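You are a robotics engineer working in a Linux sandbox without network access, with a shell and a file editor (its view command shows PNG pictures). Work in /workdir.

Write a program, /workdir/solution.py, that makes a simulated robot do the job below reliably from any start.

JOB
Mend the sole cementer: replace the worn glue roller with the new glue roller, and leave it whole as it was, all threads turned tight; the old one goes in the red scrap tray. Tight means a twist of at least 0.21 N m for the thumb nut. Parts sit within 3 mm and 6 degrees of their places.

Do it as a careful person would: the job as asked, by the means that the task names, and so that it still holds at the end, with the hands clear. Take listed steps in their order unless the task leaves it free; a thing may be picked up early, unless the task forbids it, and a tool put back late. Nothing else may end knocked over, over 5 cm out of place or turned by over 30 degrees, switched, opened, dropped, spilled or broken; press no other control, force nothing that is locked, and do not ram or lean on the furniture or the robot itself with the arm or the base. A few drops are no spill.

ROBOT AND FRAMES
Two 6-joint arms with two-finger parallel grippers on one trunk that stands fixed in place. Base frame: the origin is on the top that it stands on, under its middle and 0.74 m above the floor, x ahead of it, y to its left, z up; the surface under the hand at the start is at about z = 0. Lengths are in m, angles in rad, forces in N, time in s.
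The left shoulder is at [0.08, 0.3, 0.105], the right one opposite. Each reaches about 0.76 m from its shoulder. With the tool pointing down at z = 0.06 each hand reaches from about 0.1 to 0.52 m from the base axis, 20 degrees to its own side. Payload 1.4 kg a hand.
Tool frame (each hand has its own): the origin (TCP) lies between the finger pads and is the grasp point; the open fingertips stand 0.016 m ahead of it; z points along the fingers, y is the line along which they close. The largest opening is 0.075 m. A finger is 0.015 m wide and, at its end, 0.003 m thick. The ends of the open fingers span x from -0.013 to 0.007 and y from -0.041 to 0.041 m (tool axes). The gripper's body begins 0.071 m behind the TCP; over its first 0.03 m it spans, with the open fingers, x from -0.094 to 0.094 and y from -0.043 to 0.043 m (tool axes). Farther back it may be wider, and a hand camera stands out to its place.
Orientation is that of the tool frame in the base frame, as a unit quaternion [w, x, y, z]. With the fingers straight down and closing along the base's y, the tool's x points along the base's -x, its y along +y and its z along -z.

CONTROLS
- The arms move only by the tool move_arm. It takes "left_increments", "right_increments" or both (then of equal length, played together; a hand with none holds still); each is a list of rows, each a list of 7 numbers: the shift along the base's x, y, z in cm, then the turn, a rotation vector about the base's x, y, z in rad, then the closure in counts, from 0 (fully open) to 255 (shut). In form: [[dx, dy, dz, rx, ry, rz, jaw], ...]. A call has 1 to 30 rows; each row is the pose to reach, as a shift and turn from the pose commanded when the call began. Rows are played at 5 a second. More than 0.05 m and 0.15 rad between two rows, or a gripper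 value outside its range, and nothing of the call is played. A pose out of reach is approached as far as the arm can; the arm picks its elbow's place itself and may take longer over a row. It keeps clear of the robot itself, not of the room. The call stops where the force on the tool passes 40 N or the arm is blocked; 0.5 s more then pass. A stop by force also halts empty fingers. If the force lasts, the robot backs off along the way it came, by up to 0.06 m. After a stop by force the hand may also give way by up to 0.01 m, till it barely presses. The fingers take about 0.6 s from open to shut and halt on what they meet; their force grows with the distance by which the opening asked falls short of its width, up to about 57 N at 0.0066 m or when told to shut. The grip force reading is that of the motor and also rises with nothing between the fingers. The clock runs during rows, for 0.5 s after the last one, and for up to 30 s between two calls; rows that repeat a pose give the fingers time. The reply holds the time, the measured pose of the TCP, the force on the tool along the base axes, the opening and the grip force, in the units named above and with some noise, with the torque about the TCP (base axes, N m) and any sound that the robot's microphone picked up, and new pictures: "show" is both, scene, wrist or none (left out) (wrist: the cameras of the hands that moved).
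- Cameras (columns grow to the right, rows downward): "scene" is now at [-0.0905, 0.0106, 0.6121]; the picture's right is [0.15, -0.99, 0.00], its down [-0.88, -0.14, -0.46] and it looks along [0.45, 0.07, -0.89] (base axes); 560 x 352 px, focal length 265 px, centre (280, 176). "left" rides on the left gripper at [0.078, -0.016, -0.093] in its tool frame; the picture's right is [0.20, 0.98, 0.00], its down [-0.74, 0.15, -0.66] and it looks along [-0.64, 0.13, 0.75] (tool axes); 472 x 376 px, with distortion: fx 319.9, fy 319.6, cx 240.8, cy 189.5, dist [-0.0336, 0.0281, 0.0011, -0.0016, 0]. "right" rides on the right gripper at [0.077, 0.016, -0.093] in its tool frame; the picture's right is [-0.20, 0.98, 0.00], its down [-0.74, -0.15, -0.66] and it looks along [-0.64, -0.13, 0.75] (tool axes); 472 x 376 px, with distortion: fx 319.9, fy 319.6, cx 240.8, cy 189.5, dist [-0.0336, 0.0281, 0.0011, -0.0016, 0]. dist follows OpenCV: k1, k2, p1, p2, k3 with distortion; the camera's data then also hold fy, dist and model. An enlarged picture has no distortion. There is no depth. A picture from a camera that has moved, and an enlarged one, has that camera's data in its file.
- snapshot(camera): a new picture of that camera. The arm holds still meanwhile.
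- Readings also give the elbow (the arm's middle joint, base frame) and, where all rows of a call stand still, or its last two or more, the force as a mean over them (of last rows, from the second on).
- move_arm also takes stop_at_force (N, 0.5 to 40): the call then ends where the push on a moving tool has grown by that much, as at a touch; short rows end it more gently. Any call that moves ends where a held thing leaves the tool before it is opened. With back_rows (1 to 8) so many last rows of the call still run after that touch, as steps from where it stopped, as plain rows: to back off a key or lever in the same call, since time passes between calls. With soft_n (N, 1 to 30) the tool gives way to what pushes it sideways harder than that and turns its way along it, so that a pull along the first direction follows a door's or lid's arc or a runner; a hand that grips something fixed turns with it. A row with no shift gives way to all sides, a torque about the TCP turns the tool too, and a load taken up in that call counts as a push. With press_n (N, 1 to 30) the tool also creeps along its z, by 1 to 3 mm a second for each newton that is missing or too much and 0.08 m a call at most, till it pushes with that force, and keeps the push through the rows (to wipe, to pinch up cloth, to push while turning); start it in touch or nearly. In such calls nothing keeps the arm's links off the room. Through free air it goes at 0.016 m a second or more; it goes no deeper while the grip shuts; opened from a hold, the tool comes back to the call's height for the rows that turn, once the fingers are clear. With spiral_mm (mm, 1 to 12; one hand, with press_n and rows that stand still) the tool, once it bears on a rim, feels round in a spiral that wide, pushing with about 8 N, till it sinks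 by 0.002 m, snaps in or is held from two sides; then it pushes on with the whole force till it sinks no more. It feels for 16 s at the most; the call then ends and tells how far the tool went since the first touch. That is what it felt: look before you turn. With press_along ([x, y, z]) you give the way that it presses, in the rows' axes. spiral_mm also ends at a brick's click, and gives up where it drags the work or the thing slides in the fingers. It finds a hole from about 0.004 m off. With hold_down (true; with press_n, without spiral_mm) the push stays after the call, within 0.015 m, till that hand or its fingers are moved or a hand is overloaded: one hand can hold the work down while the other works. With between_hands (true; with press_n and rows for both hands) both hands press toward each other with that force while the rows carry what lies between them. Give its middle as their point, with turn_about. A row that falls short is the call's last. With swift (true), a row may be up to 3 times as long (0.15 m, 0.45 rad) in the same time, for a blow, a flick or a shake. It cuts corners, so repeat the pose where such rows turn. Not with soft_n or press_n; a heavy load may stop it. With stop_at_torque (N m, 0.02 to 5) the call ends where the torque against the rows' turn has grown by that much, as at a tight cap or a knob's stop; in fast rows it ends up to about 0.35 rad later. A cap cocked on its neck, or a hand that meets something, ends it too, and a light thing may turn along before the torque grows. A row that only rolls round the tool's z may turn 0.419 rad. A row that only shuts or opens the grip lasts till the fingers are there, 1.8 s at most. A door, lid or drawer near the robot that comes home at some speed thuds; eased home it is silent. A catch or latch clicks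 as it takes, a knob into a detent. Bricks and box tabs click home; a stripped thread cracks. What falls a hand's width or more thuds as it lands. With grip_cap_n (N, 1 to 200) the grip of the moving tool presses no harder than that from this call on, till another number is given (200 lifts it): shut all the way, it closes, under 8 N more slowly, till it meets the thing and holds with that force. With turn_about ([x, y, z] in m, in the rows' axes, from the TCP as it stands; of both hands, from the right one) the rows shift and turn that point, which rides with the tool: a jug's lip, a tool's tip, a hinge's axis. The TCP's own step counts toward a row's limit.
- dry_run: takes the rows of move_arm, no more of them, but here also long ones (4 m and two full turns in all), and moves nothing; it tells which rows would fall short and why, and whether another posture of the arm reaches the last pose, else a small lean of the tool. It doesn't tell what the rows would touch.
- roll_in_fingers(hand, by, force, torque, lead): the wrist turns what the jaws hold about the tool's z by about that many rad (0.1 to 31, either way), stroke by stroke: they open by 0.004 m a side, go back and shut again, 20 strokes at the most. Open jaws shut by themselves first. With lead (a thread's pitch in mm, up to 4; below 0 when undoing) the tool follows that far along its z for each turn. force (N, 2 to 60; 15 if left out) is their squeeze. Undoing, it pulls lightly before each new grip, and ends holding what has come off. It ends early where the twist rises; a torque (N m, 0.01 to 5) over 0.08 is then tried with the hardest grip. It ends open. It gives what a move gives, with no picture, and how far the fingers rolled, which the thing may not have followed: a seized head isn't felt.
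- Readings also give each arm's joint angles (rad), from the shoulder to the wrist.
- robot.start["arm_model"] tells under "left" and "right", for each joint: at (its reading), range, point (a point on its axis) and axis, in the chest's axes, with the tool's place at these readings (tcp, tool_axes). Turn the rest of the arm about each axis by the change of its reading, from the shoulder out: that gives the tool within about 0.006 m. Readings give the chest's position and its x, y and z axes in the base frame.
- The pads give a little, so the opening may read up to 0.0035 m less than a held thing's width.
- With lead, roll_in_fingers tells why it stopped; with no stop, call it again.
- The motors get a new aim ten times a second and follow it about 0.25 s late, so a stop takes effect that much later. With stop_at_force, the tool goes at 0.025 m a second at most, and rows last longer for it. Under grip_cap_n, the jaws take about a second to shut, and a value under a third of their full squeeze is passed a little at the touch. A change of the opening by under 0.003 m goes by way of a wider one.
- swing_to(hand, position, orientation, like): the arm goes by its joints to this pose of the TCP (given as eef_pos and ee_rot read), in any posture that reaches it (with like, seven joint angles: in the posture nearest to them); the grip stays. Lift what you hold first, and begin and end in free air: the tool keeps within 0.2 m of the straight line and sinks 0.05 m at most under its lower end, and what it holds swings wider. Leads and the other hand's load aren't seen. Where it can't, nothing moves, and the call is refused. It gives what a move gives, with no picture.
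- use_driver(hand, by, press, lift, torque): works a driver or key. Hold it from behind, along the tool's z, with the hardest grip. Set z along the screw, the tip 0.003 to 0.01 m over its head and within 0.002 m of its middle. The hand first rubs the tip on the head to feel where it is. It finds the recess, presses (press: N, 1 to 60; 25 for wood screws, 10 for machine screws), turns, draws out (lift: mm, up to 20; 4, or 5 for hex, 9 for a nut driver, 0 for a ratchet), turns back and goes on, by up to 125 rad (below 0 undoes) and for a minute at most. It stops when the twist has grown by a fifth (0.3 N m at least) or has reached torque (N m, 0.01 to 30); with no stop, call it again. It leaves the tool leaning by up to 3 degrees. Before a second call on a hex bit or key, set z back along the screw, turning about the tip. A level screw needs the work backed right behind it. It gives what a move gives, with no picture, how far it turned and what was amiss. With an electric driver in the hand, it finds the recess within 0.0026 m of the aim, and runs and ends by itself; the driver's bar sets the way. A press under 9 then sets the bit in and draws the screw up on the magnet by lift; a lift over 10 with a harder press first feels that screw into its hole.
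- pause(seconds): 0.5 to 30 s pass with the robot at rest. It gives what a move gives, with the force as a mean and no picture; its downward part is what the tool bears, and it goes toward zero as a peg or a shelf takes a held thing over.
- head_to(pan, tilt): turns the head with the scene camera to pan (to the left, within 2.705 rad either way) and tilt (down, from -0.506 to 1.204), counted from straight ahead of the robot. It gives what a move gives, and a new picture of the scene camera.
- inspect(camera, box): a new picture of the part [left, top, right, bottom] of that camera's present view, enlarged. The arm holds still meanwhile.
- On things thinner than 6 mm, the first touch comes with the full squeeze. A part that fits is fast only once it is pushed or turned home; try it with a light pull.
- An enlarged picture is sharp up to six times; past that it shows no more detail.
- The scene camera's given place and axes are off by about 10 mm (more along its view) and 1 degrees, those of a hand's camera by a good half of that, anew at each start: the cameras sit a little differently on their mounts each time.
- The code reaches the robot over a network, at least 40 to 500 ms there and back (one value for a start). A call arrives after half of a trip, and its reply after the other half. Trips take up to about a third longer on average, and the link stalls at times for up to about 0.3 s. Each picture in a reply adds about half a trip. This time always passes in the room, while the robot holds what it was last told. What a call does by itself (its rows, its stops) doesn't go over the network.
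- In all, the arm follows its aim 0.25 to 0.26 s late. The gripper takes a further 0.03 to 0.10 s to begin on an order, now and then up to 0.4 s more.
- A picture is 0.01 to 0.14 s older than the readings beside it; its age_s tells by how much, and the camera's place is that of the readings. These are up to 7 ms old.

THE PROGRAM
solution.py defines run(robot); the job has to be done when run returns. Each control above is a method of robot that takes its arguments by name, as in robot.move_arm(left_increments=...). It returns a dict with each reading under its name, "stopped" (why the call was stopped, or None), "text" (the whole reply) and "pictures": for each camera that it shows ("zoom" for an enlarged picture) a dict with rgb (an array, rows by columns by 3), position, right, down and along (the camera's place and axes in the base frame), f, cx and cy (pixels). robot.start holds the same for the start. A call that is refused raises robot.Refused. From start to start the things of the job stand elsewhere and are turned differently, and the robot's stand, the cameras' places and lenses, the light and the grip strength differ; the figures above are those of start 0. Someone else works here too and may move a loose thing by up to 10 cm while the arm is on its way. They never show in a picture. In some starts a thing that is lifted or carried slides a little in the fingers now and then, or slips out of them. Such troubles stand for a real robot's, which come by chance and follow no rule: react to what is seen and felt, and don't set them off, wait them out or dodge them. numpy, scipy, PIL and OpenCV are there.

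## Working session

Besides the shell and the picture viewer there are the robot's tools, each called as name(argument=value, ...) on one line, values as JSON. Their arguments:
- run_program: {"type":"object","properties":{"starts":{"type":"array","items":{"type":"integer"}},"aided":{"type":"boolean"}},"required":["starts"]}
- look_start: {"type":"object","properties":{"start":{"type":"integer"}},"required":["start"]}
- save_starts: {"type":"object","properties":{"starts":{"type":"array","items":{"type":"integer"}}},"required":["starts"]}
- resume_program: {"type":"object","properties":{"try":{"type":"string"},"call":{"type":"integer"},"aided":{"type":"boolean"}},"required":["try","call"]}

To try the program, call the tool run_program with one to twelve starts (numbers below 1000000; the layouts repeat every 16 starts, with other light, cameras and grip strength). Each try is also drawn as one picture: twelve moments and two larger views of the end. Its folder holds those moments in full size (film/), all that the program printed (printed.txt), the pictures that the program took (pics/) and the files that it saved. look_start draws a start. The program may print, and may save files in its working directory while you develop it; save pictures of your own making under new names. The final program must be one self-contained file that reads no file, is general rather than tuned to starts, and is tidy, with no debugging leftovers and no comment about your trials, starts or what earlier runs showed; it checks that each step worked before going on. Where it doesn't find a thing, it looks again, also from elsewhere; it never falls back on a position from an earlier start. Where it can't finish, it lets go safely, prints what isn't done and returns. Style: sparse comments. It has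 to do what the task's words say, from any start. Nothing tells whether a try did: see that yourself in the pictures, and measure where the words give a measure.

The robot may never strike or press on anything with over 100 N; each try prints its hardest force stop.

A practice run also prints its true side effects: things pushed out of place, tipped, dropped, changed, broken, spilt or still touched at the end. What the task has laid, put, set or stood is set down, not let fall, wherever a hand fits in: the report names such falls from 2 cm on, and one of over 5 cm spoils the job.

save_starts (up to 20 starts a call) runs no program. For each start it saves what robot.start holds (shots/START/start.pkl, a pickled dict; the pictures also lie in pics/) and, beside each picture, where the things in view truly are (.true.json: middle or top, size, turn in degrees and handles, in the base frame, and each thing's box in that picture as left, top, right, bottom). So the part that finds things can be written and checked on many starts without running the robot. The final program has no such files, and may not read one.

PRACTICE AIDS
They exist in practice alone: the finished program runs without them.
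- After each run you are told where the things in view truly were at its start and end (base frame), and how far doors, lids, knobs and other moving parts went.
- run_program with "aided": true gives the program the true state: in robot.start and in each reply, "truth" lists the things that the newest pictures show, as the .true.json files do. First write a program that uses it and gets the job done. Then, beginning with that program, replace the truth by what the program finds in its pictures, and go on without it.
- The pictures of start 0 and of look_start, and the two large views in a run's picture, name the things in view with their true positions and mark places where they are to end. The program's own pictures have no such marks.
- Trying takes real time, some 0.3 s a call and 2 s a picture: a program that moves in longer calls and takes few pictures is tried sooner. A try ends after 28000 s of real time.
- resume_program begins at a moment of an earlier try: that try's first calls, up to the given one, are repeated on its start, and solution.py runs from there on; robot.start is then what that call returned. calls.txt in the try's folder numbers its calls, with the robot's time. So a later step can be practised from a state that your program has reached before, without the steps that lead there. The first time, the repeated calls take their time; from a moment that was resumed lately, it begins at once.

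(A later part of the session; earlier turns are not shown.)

run_program(starts=[524,525,526,527,528,529,530,531,532,533,534,536], aided=false)

```text
start 524: the program ran to its end; ended at 1364 s after 840 calls; force stops 0; side effects: none; picture: runs/034_start524/film.png
truly, at the start (base frame, m): new glue roller middle [0.269, -0.206, 0.03], turned -90.0 degrees; bridge plate middle [0.175, 0.07, 0.132], turned -90.0 degrees; gap block middle [0.175, -0.014, 0.094], turned -90.0 degrees; gap block middle [0.175, 0.154, 0.094], turned 90.0 degrees; thumb nut middle [0.151, 0.004, 0.134], turned -90.0 degrees; thumb nut middle [0.199, 0.136, 0.134], turned -90.0 degrees; worn glue roller middle [0.175, 0.074, 0.052], turned -90.0 degrees; leaflet middle [0.532, 0.141, 0.133], turned -94.0 degrees; scrap tray middle [0.249, 0.405, 0.018], turned -107.0 degrees
truly, at the end (base frame, m): new glue roller middle [0.175, 0.074, 0.052], turned -90.0 degrees; pressure roller middle [0.176, 0.07, 0.098], turned -90.0 degrees; bridge plate middle [0.175, 0.07, 0.132], turned -90.0 degrees; gap block middle [0.175, -0.014, 0.094], turned -90.0 degrees; gap block middle [0.176, 0.155, 0.094], turned 90.0 degrees; thumb nut middle [0.151, 0.004, 0.133], turned -85.0 degrees; thumb nut middle [0.199, 0.136, 0.133], turned -82.0 degrees; worn glue roller middle [0.245, 0.401, 0.026], turned 73.0 degrees; scrap tray middle [0.25, 0.406, 0.018], turned -107.0 degrees; leaflet middle [0.532, 0.141, 0.133], turned -94.0 degrees; heel block middle [-0.05, 0.29, 0.032], turned 179.0 degrees
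The glue roller is replaced, both thumb nuts are tight and the worn roller lies in the scrap tray.

start 525: the program ran to its end; ended at 1374 s after 844 calls; force stops 0; side effects: none; picture: runs/034_start525/film.png
truly, at the start (base frame, m): new glue roller middle [0.269, -0.206, 0.03], turned -90.0 degrees; bridge plate middle [0.175, 0.07, 0.132], turned -90.0 degrees; gap block middle [0.175, -0.014, 0.094], turned -90.0 degrees; gap block middle [0.175, 0.154, 0.094], turned 90.0 degrees; thumb nut middle [0.151, 0.004, 0.134], turned -90.0 degrees; thumb nut middle [0.199, 0.136, 0.134], turned -90.0 degrees; worn glue roller middle [0.175, 0.074, 0.052], turned -90.0 degrees; scrap tray middle [0.245, 0.425, 0.018], turned -73.0 degrees; leaflet middle [0.533, 0.007, 0.133], turned -86.0 degrees
truly, at the end (base frame, m): new glue roller middle [0.175, 0.073, 0.052], turned -90.0 degrees; pressure roller middle [0.175, 0.071, 0.098], turned -90.0 degrees; bridge plate middle [0.176, 0.07, 0.132], turned -90.0 degrees; gap block middle [0.175, -0.014, 0.094], turned -90.0 degrees; gap block middle [0.174, 0.155, 0.094], turned 90.0 degrees; thumb nut middle [0.151, 0.004, 0.133], turned -71.0 degrees; thumb nut middle [0.199, 0.136, 0.133], turned -78.0 degrees; worn glue roller middle [0.241, 0.416, 0.026], turned 107.0 degrees; red scrap tray top [0.245, 0.425, 0.004], turned -73.0 degrees; scrap tray middle [0.245, 0.425, 0.018], turned -73.0 degrees; heel block middle [-0.05, 0.29, 0.032], turned 179.0 degrees; leaflet middle [0.533, 0.007, 0.133], turned -86.0 degrees
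The glue roller is replaced, both thumb nuts are tight and the worn roller lies in the scrap tray.

start 526: the program ran to its end; ended at 1508 s after 878 calls; force stops 0; side effects: none; picture: runs/034_start526/film.png
truly, at the start (base frame, m): new glue roller middle [0.269, -0.206, 0.03], turned -90.0 degrees; bridge plate middle [0.175, 0.07, 0.132], turned -90.0 degrees; gap block middle [0.175, -0.014, 0.094], turned -90.0 degrees; gap block middle [0.175, 0.154, 0.094], turned 90.0 degrees; thumb nut middle [0.151, 0.004, 0.134], turned -90.0 degrees; thumb nut middle [0.199, 0.136, 0.134], turned -90.0 degrees; worn glue roller middle [0.175, 0.074, 0.052], turned -90.0 degrees; red scrap tray top [0.312, 0.396, 0.004], turned -75.0 degrees; scrap tray middle [0.312, 0.396, 0.018], turned -75.0 degrees; leaflet middle [0.512, 0.038, 0.133], turned -87.0 degrees
truly, at the end (base frame, m): new glue roller middle [0.175, 0.074, 0.052], turned -90.0 degrees; pressure roller middle [0.175, 0.07, 0.098], turned -90.0 degrees; bridge plate middle [0.175, 0.071, 0.132], turned -91.0 degrees; gap block middle [0.175, -0.014, 0.094], turned -90.0 degrees; gap block middle [0.176, 0.155, 0.094], turned 90.0 degrees; thumb nut middle [0.151, 0.004, 0.133], turned -80.0 degrees; thumb nut middle [0.199, 0.136, 0.133], turned -107.0 degrees; worn glue roller middle [0.315, 0.399, 0.026], turned -75.0 degrees; red scrap tray top [0.312, 0.396, 0.004], turned -75.0 degrees; scrap tray middle [0.312, 0.396, 0.018], turned -75.0 degrees; leaflet middle [0.512, 0.038, 0.133], turned -87.0 degrees; heel block middle [-0.05, 0.29, 0.032], turned 179.0 degrees
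The glue roller is replaced, both thumb nuts are tight and the worn roller lies in the scrap tray.

start 527: the program ran to its end; ended at 1386 s after 867 calls; force stops 0; side effects: none; picture: runs/034_start527/film.png
truly, at the start (base frame, m): new glue roller middle [0.269, -0.206, 0.03], turned -90.0 degrees; bridge plate middle [0.175, 0.07, 0.132], turned -90.0 degrees; gap block middle [0.175, -0.014, 0.094], turned -90.0 degrees; gap block middle [0.175, 0.154, 0.094], turned 90.0 degrees; thumb nut middle [0.151, 0.004, 0.134], turned -90.0 degrees; thumb nut middle [0.199, 0.136, 0.134], turned -90.0 degrees; worn glue roller middle [0.175, 0.074, 0.052], turned -90.0 degrees; red scrap tray top [0.354, 0.397, 0.004], turned -70.0 degrees; scrap tray middle [0.354, 0.397, 0.018], turned -70.0 degrees; leaflet middle [0.515, -0.031, 0.133], turned -91.0 degrees
truly, at the end (base frame, m): new glue roller middle [0.175, 0.075, 0.052], turned -90.0 degrees; pressure roller middle [0.176, 0.07, 0.098], turned -90.0 degrees; bridge plate middle [0.174, 0.071, 0.132], turned -90.0 degrees; gap block middle [0.176, -0.015, 0.094], turned -90.0 degrees; gap block middle [0.176, 0.154, 0.094], turned 90.0 degrees; thumb nut middle [0.151, 0.004, 0.133], turned -114.0 degrees; thumb nut middle [0.199, 0.136, 0.133], turned -84.0 degrees; worn glue roller middle [0.361, 0.392, 0.026], turned 110.0 degrees; red scrap tray top [0.354, 0.397, 0.004], turned -70.0 degrees; scrap tray middle [0.354, 0.397, 0.018], turned -70.0 degrees; heel block middle [-0.05, 0.29, 0.032], turned 179.0 degrees; leaflet middle [0.515, -0.031, 0.133], turned -91.0 degrees
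The glue roller is replaced, both thumb nuts are tight and the worn roller lies in the scrap tray.

start 528: the program ran to its end; ended at 1517 s after 979 calls; force stops 0; side effects: none; picture: runs/034_start528/film.png
truly, at the start (base frame, m): new glue roller middle [0.269, -0.206, 0.03], turned -90.0 degrees; bridge plate middle [0.175, 0.07, 0.132], turned -90.0 degrees; gap block middle [0.175, -0.014, 0.094], turned -90.0 degrees; gap block middle [0.175, 0.154, 0.094], turned 90.0 degrees; thumb nut middle [0.151, 0.004, 0.134], turned -90.0 degrees; thumb nut middle [0.199, 0.136, 0.134], turned -90.0 degrees; worn glue roller middle [0.175, 0.074, 0.052], turned -90.0 degrees; red scrap tray top [0.262, 0.386, 0.004], turned -124.0 degrees; scrap tray middle [0.262, 0.386, 0.018], turned -124.0 degrees; leaflet middle [0.538, 0.087, 0.133], turned -90.0 degrees
truly, at the end (base frame, m): new glue roller middle [0.175, 0.074, 0.052], turned -90.0 degrees; pressure roller middle [0.175, 0.071, 0.098], turned -90.0 degrees; bridge plate middle [0.175, 0.07, 0.132], turned -90.0 degrees; gap block middle [0.175, -0.014, 0.094], turned -90.0 degrees; gap block middle [0.175, 0.155, 0.094], turned 90.0 degrees; thumb nut middle [0.151, 0.004, 0.133], turned -69.0 degrees; thumb nut middle [0.199, 0.136, 0.133], turned -56.0 degrees; worn glue roller middle [0.255, 0.382, 0.026], turned 55.0 degrees; scrap tray middle [0.265, 0.387, 0.018], turned -124.0 degrees; leaflet middle [0.538, 0.087, 0.133], turned -90.0 degrees; heel block middle [-0.05, 0.29, 0.032], turned 179.0 degrees
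The glue roller is replaced, both thumb nuts are tight and the worn roller lies in the scrap tray.

start 529: the program ran to its end; ended at 1389 s after 843 calls; force stops 0; side effects: none; picture: runs/034_start529/film.png
truly, at the start (base frame, m): new glue roller middle [0.269, -0.206, 0.03], turned -90.0 degrees; bridge plate middle [0.175, 0.07, 0.132], turned -90.0 degrees; gap block middle [0.175, -0.014, 0.094], turned -90.0 degrees; gap block middle [0.175, 0.154, 0.094], turned 90.0 degrees; thumb nut middle [0.151, 0.004, 0.134], turned -90.0 degrees; thumb nut middle [0.199, 0.136, 0.134], turned -90.0 degrees; worn glue roller middle [0.175, 0.074, 0.052], turned -90.0 degrees; leaflet middle [0.534, 0.156, 0.133], turned -88.0 degrees; scrap tray middle [0.226, 0.383, 0.018], turned -117.0 degrees
truly, at the end (base frame, m): new glue roller middle [0.175, 0.073, 0.052], turned -90.0 degrees; pressure roller middle [0.174, 0.07, 0.098], turned -90.0 degrees; bridge plate middle [0.175, 0.069, 0.132], turned -90.0 degrees; gap block middle [0.175, -0.014, 0.094], turned -90.0 degrees; gap block middle [0.175, 0.154, 0.094], turned 90.0 degrees; thumb nut middle [0.151, 0.004, 0.133], turned -80.0 degrees; thumb nut middle [0.199, 0.136, 0.133], turned -79.0 degrees; worn glue roller middle [0.221, 0.381, 0.026], turned 63.0 degrees; scrap tray middle [0.226, 0.383, 0.018], turned -117.0 degrees; leaflet middle [0.534, 0.156, 0.133], turned -88.0 degrees; heel block middle [-0.05, 0.29, 0.032], turned 179.0 degrees
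The glue roller is replaced, both thumb nuts are tight and the worn roller lies in the scrap tray.

start 530: the program ran to its end; ended at 1890 s after 1037 calls; force stops 0; side effects: none; picture: runs/034_start530/film.png
truly, at the start (base frame, m): new glue roller middle [0.269, -0.206, 0.03], turned -90.0 degrees; bridge plate middle [0.175, 0.07, 0.132], turned -90.0 degrees; gap block middle [0.175, -0.014, 0.094], turned -90.0 degrees; gap block middle [0.175, 0.154, 0.094], turned 90.0 degrees; thumb nut middle [0.151, 0.004, 0.134], turned -90.0 degrees; thumb nut middle [0.199, 0.136, 0.134], turned -90.0 degrees; worn glue roller middle [0.175, 0.074, 0.052], turned -90.0 degrees; leaflet middle [0.521, 0.185, 0.133], turned -95.0 degrees; scrap tray middle [0.272, 0.414, 0.018], turned -79.0 degrees
truly, at the end (base frame, m): new glue roller middle [0.175, 0.074, 0.052], turned -90.0 degrees; pressure roller middle [0.175, 0.071, 0.098], turned -90.0 degrees; bridge plate middle [0.175, 0.071, 0.132], turned -90.0 degrees; gap block middle [0.176, -0.014, 0.094], turned -90.0 degrees; gap block middle [0.176, 0.155, 0.094], turned 90.0 degrees; thumb nut middle [0.151, 0.004, 0.133], turned -75.0 degrees; thumb nut middle [0.199, 0.136, 0.133], turned -111.0 degrees; worn glue roller middle [0.268, 0.408, 0.026], turned 102.0 degrees; red scrap tray top [0.272, 0.415, 0.004], turned -79.0 degrees; scrap tray middle [0.272, 0.415, 0.018], turned -79.0 degrees; leaflet middle [0.521, 0.185, 0.133], turned -95.0 degrees; heel block middle [-0.05, 0.29, 0.032], turned 179.0 degrees
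The glue roller is replaced, both thumb nuts are tight and the worn roller lies in the scrap tray.

start 531: the program ran to its end; ended at 1431 s after 823 calls; force stops 0; side effects: none; picture: runs/034_start531/film.png
truly, at the start (base frame, m): new glue roller middle [0.269, -0.206, 0.03], turned -90.0 degrees; bridge plate middle [0.175, 0.07, 0.132], turned -90.0 degrees; gap block middle [0.175, -0.014, 0.094], turned -90.0 degrees; gap block middle [0.175, 0.154, 0.094], turned 90.0 degrees; thumb nut middle [0.151, 0.004, 0.134], turned -90.0 degrees; thumb nut middle [0.199, 0.136, 0.134], turned -90.0 degrees; worn glue roller middle [0.175, 0.074, 0.052], turned -90.0 degrees; red scrap tray top [0.286, 0.376, 0.004], turned -89.0 degrees; scrap tray middle [0.286, 0.376, 0.018], turned -89.0 degrees; leaflet middle [0.52, 0.029, 0.133], turned -97.0 degrees
truly, at the end (base frame, m): new glue roller middle [0.175, 0.073, 0.052], turned -90.0 degrees; pressure roller middle [0.175, 0.07, 0.098], turned -90.0 degrees; bridge plate middle [0.175, 0.069, 0.132], turned -90.0 degrees; gap block middle [0.176, -0.014, 0.094], turned -90.0 degrees; gap block middle [0.175, 0.155, 0.094], turned 90.0 degrees; thumb nut middle [0.151, 0.004, 0.133], turned -77.0 degrees; thumb nut middle [0.199, 0.136, 0.133], turned -84.0 degrees; worn glue roller middle [0.29, 0.367, 0.026], turned 93.0 degrees; red scrap tray top [0.286, 0.376, 0.004], turned -89.0 degrees; scrap tray middle [0.286, 0.376, 0.018], turned -89.0 degrees; heel block middle [-0.05, 0.29, 0.032], turned 179.0 degrees; leaflet middle [0.52, 0.029, 0.133], turned -97.0 degrees
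The glue roller is replaced, both thumb nuts are tight and the worn roller lies in the scrap tray.

start 532: the program ran to its end; ended at 1343 s after 850 calls; force stops 0; side effects: none; picture: runs/034_start532/film.png
truly, at the start (base frame, m): new glue roller middle [0.269, -0.206, 0.03], turned -90.0 degrees; bridge plate middle [0.175, 0.07, 0.132], turned -90.0 degrees; gap block middle [0.175, -0.014, 0.094], turned -90.0 degrees; gap block middle [0.175, 0.154, 0.094], turned 90.0 degrees; thumb nut middle [0.151, 0.004, 0.134], turned -90.0 degrees; thumb nut middle [0.199, 0.136, 0.134], turned -90.0 degrees; worn glue roller middle [0.175, 0.074, 0.052], turned -90.0 degrees; red scrap tray top [0.379, 0.39, 0.004], turned -106.0 degrees; scrap tray middle [0.379, 0.39, 0.018], turned -106.0 degrees; leaflet middle [0.511, -0.029, 0.133], turned -81.0 degrees
truly, at the end (base frame, m): new glue roller middle [0.175, 0.074, 0.052], turned -90.0 degrees; pressure roller middle [0.176, 0.071, 0.098], turned -90.0 degrees; bridge plate middle [0.175, 0.07, 0.132], turned -90.0 degrees; gap block middle [0.176, -0.014, 0.094], turned -90.0 degrees; gap block middle [0.175, 0.155, 0.094], turned 90.0 degrees; thumb nut middle [0.151, 0.004, 0.133], turned -87.0 degrees; thumb nut middle [0.199, 0.136, 0.133], turned -80.0 degrees; worn glue roller middle [0.379, 0.385, 0.026], turned 74.0 degrees; red scrap tray top [0.379, 0.39, 0.004], turned -106.0 degrees; scrap tray middle [0.379, 0.39, 0.018], turned -106.0 degrees; heel block middle [-0.05, 0.29, 0.032], turned 179.0 degrees; leaflet middle [0.511, -0.029, 0.133], turned -81.0 degrees
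The glue roller is replaced, both thumb nuts are tight and the worn roller lies in the scrap tray.

start 533: the program ran to its end; ended at 1445 s after 881 calls; force stops 0; side effects: none; picture: runs/034_start533/film.png
truly, at the start (base frame, m): new glue roller middle [0.269, -0.206, 0.03], turned -90.0 degrees; bridge plate middle [0.175, 0.07, 0.132], turned -90.0 degrees; gap block middle [0.175, -0.014, 0.094], turned -90.0 degrees; gap block middle [0.175, 0.154, 0.094], turned 90.0 degrees; thumb nut middle [0.151, 0.004, 0.134], turned -90.0 degrees; thumb nut middle [0.199, 0.136, 0.134], turned -90.0 degrees; worn glue roller middle [0.175, 0.074, 0.052], turned -90.0 degrees; red scrap tray top [0.245, 0.396, 0.004], turned -96.0 degrees; leaflet middle [0.504, 0.167, 0.133], turned -86.0 degrees; scrap tray middle [0.245, 0.396, 0.018], turned -96.0 degrees
truly, at the end (base frame, m): new glue roller middle [0.175, 0.074, 0.052], turned -90.0 degrees; pressure roller middle [0.175, 0.071, 0.098], turned -90.0 degrees; bridge plate middle [0.175, 0.071, 0.132], turned -90.0 degrees; gap block middle [0.175, -0.014, 0.094], turned -90.0 degrees; gap block middle [0.176, 0.155, 0.094], turned 90.0 degrees; thumb nut middle [0.151, 0.004, 0.133], turned -82.0 degrees; thumb nut middle [0.199, 0.136, 0.133], turned 178.0 degrees; worn glue roller middle [0.24, 0.389, 0.026], turned 85.0 degrees; red scrap tray top [0.245, 0.397, 0.004], turned -96.0 degrees; scrap tray middle [0.245, 0.397, 0.018], turned -96.0 degrees; leaflet middle [0.504, 0.167, 0.133], turned -86.0 degrees; heel block middle [-0.05, 0.29, 0.032], turned 179.0 degrees
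The glue roller is replaced, both thumb nuts are tight and the worn roller lies in the scrap tray.

start 534: the program ran to its end; ended at 1399 s after 837 calls; force stops 0; side effects: none; picture: runs/034_start534/film.png
truly, at the start (base frame, m): new glue roller middle [0.269, -0.206, 0.03], turned -90.0 degrees; bridge plate middle [0.175, 0.07, 0.132], turned -90.0 degrees; gap block middle [0.175, -0.014, 0.094], turned -90.0 degrees; gap block middle [0.175, 0.154, 0.094], turned 90.0 degrees; thumb nut middle [0.151, 0.004, 0.134], turned -90.0 degrees; thumb nut middle [0.199, 0.136, 0.134], turned -90.0 degrees; worn glue roller middle [0.175, 0.074, 0.052], turned -90.0 degrees; red scrap tray top [0.281, 0.352, 0.004], turned -88.0 degrees; scrap tray middle [0.281, 0.352, 0.018], turned -88.0 degrees; leaflet middle [0.499, 0.072, 0.133], turned -86.0 degrees; heel block middle [-0.05, 0.29, 0.032], turned 179.0 degrees
truly, at the end (base frame, m): new glue roller middle [0.175, 0.075, 0.052], turned -90.0 degrees; pressure roller middle [0.175, 0.071, 0.098], turned -90.0 degrees; bridge plate middle [0.174, 0.07, 0.132], turned -90.0 degrees; gap block middle [0.175, -0.014, 0.094], turned -90.0 degrees; gap block middle [0.176, 0.155, 0.094], turned 90.0 degrees; thumb nut middle [0.151, 0.004, 0.133], turned -69.0 degrees; thumb nut middle [0.199, 0.136, 0.133], turned -79.0 degrees; worn glue roller middle [0.279, 0.346, 0.026], turned 92.0 degrees; red scrap tray top [0.281, 0.352, 0.004], turned -88.0 degrees; scrap tray middle [0.281, 0.352, 0.018], turned -88.0 degrees; leaflet middle [0.499, 0.072, 0.133], turned -86.0 degrees; heel block middle [-0.05, 0.29, 0.032], turned 179.0 degrees
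The glue roller is replaced, both thumb nuts are tight and the worn roller lies in the scrap tray.

start 536: the program ran to its end; ended at 1713 s after 1080 calls; force stops 0; side effects: none; picture: runs/034_start536/film.png
truly, at the start (base frame, m): new glue roller middle [0.269, -0.206, 0.03], turned -90.0 degrees; bridge plate middle [0.175, 0.07, 0.132], turned -90.0 degrees; gap block middle [0.175, -0.014, 0.094], turned -90.0 degrees; gap block middle [0.175, 0.154, 0.094], turned 90.0 degrees; thumb nut middle [0.151, 0.004, 0.134], turned -90.0 degrees; thumb nut middle [0.199, 0.136, 0.134], turned -90.0 degrees; worn glue roller middle [0.175, 0.074, 0.052], turned -90.0 degrees; red scrap tray top [0.338, 0.359, 0.004], turned -102.0 degrees; scrap tray middle [0.338, 0.359, 0.018], turned -102.0 degrees; leaflet middle [0.539, 0.144, 0.133], turned -90.0 degrees
truly, at the end (base frame, m): new glue roller middle [0.176, 0.073, 0.052], turned -90.0 degrees; pressure roller middle [0.174, 0.069, 0.098], turned -90.0 degrees; bridge plate middle [0.175, 0.071, 0.132], turned -90.0 degrees; gap block middle [0.175, -0.015, 0.094], turned -90.0 degrees; gap block middle [0.176, 0.154, 0.094], turned 90.0 degrees; thumb nut middle [0.151, 0.004, 0.133], turned -30.0 degrees; thumb nut middle [0.199, 0.136, 0.133], turned -139.0 degrees; worn glue roller middle [0.336, 0.355, 0.026], turned 78.0 degrees; red scrap tray top [0.338, 0.359, 0.004], turned -102.0 degrees; scrap tray middle [0.338, 0.359, 0.018], turned -102.0 degrees; leaflet middle [0.539, 0.144, 0.133], turned -90.0 degrees; heel block middle [-0.05, 0.29, 0.032], turned 179.0 degrees
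The glue roller is replaced, both thumb nuts are tight and the worn roller lies in the scrap tray.
```

```bash
cd /workdir; cat steps.py; for s in 524 525 526 527 528 529 530 531 532 533 534 536; do echo "== $s"; python3 steps.py 034_start$s; done
```

```text
import glob,sys,re
def steps(d):
    C=[l.split()[-1] for l in open(d+'/calls.txt')]
    s=''.join(dict(move_arm='m',inspect='i',snapshot='s',dry_run='d',head_to='h')[c] for c in C)
    cuts=[m.start() for m in re.finditer(r'(?<=m)[ih]{2,}',s)]
    pic=lambda k:sum(c in 'ish' for c in s[:k])+1
    return s,cuts,pic
if __name__=='__main__':
  for d in sorted(glob.glob('runs/'+sys.argv[1]+'*')):
    s,cuts,pic=steps(d)
    print(d[5:],len(cuts),' '.join('%d@%d'%(s[a:b].count('m'),pic(a)) for a,b in zip(cuts,cuts[1:]+[len(s)])))
== 524
034_start524 15 74@15 71@31 14@46 16@58 15@72 16@86 19@103 29@122 21@147 23@167 20@186 22@204 82@219 84@237 0@254
== 525
034_start525 15 72@17 73@35 14@50 17@62 18@75 18@87 19@100 35@115 34@136 23@158 23@175 22@191 78@206 79@223 0@239
== 526
034_start526 16 75@15 80@31 13@46 15@58 17@71 15@85 20@102 33@121 20@146 18@166 20@185 19@203 103@218 2@236 84@240 0@262
== 527
034_start527 16 2@15 82@24 72@37 14@52 14@64 21@77 15@91 22@108 35@127 18@152 21@172 24@191 18@209 88@224 82@242 0@259
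== 528
034_start528 15 99@15 98@34 16@50 16@62 16@75 16@89 19@106 30@125 21@150 27@170 22@191 16@209 127@224 111@243 0@265
== 529
034_start529 15 74@16 74@32 14@47 15@59 17@72 16@86 19@103 32@122 35@147 22@171 20@190 17@208 78@223 74@240 0@256
== 530
034_start530 18 73@15 81@31 13@46 17@58 19@71 17@85 20@102 36@121 19@146 22@166 3@185 15@194 15@209 20@225 18@244 117@259 75@277 0@293
== 531
034_start531 15 72@15 71@31 15@46 14@58 20@71 15@85 19@102 28@121 22@146 27@166 23@187 16@205 74@220 74@237 0@253
== 532
034_start532 15 76@15 72@34 15@49 18@61 19@74 16@88 19@105 31@124 18@149 22@169 21@188 18@206 87@221 83@239 0@256
== 533
034_start533 15 72@15 96@31 16@47 16@59 16@72 15@86 19@103 28@122 20@147 18@167 24@186 17@204 102@219 88@238 0@255
== 534
034_start534 15 75@15 72@34 14@49 14@61 21@74 20@88 20@105 30@124 21@149 19@169 22@188 18@206 80@221 76@239 0@255
== 536
034_start536 18 99@15 73@32 14@47 16@59 17@72 11@86 18@101 20@122 37@141 22@166 11@186 31@199 11@221 27@233 25@253 136@270 103@290 0@310
```

```bash
cd /workdir; ls runs/034_start533 | head; tail -45 runs/034_start533/calls.txt | cut -c1-330; cat pm.py
```

```text
calls.txt
film
film.png
pics
printed.txt
solution.py
837 1349.6 s move_arm
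838 1349.8 s snapshot
839 1351.3 s move_arm
840 1352.3 s move_arm
841 1358.4 s move_arm
842 1359.5 s move_arm
843 1362.3 s move_arm
844 1363.4 s move_arm
845 1370.1 s move_arm
846 1371.1 s move_arm
847 1374.0 s move_arm
848 1375.0 s move_arm
849 1382.7 s move_arm
850 1383.8 s move_arm
851 1386.7 s move_arm
852 1387.7 s move_arm
853 1395.8 s move_arm
854 1396.9 s move_arm
855 1399.8 s move_arm
856 1399.9 s snapshot
857 1401.3 s move_arm
858 1402.4 s move_arm
859 1409.3 s move_arm
860 1410.3 s move_arm
861 1413.2 s move_arm
862 1414.3 s move_arm
863 1421.8 s move_arm
864 1422.8 s move_arm
865 1423.8 s move_arm
866 1426.8 s move_arm
867 1427.8 s move_arm
868 1428.9 s move_arm
869 1429.8 s move_arm
870 1430.6 s move_arm
871 1431.5 s move_arm
872 1432.5 s move_arm
873 1433.6 s move_arm
874 1434.6 s move_arm
875 1436.3 s move_arm
876 1437.9 s move_arm
877 1438.0 s snapshot
878 1438.8 s inspect
879 1444.7 s move_arm
880 1444.9 s inspect
881 1445.3 s inspect
import sys,glob,cv2,numpy as np
# pm.py ncols width RUN:a-b[,c] ...
cols,W=int(sys.argv[1]),int(sys.argv[2]); tiles=[]
for spec in sys.argv[3:]:
    run,r=spec.split(':')
    for part in r.split(','):
        a,_,b=part.partition('-')
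        for k in range(int(a),int(b or a)+1):
            f=sorted(glob.glob(f'runs/{run}/pics/*.png'),key=lambda p:int(p.split('/')[-1].split('_')[0]))[k+2]; im=cv2.imread(f); H=int(W*.72); s=min(W/im.shape[1],H/im.shape[0])
            im=cv2.resize(im,None,fx=s,fy=s,interpolation=cv2.INTER_AREA); t=np.zeros((H,W,3),np.uint8); t[:im.shape[0],:im.shape[1]]=im[:H,:W]
            cv2.putText(t,run[-3:]+':'+str(k),(2,13),0,.45,(0,255,255),1); tiles.append(t)
while len(tiles)%cols: tiles.append(tiles[0]*0)
cv2.imwrite('tmp/a.png',np.vstack([np.hstack(tiles[i:i+cols]) for i in range(0,len(tiles),cols)]))
```

```bash
cd /workdir; python3 pm.py 8 240 034_start536:128-199; cp tmp/a.png tmp/b536a.png; python3 pm.py 8 240 034_start536:199-254; cp tmp/a.png tmp/b536b.png; python3 pm.py 8 240 034_start530:180-235; cp tmp/a.png tmp/b530.png
```

```text
(no output)
```

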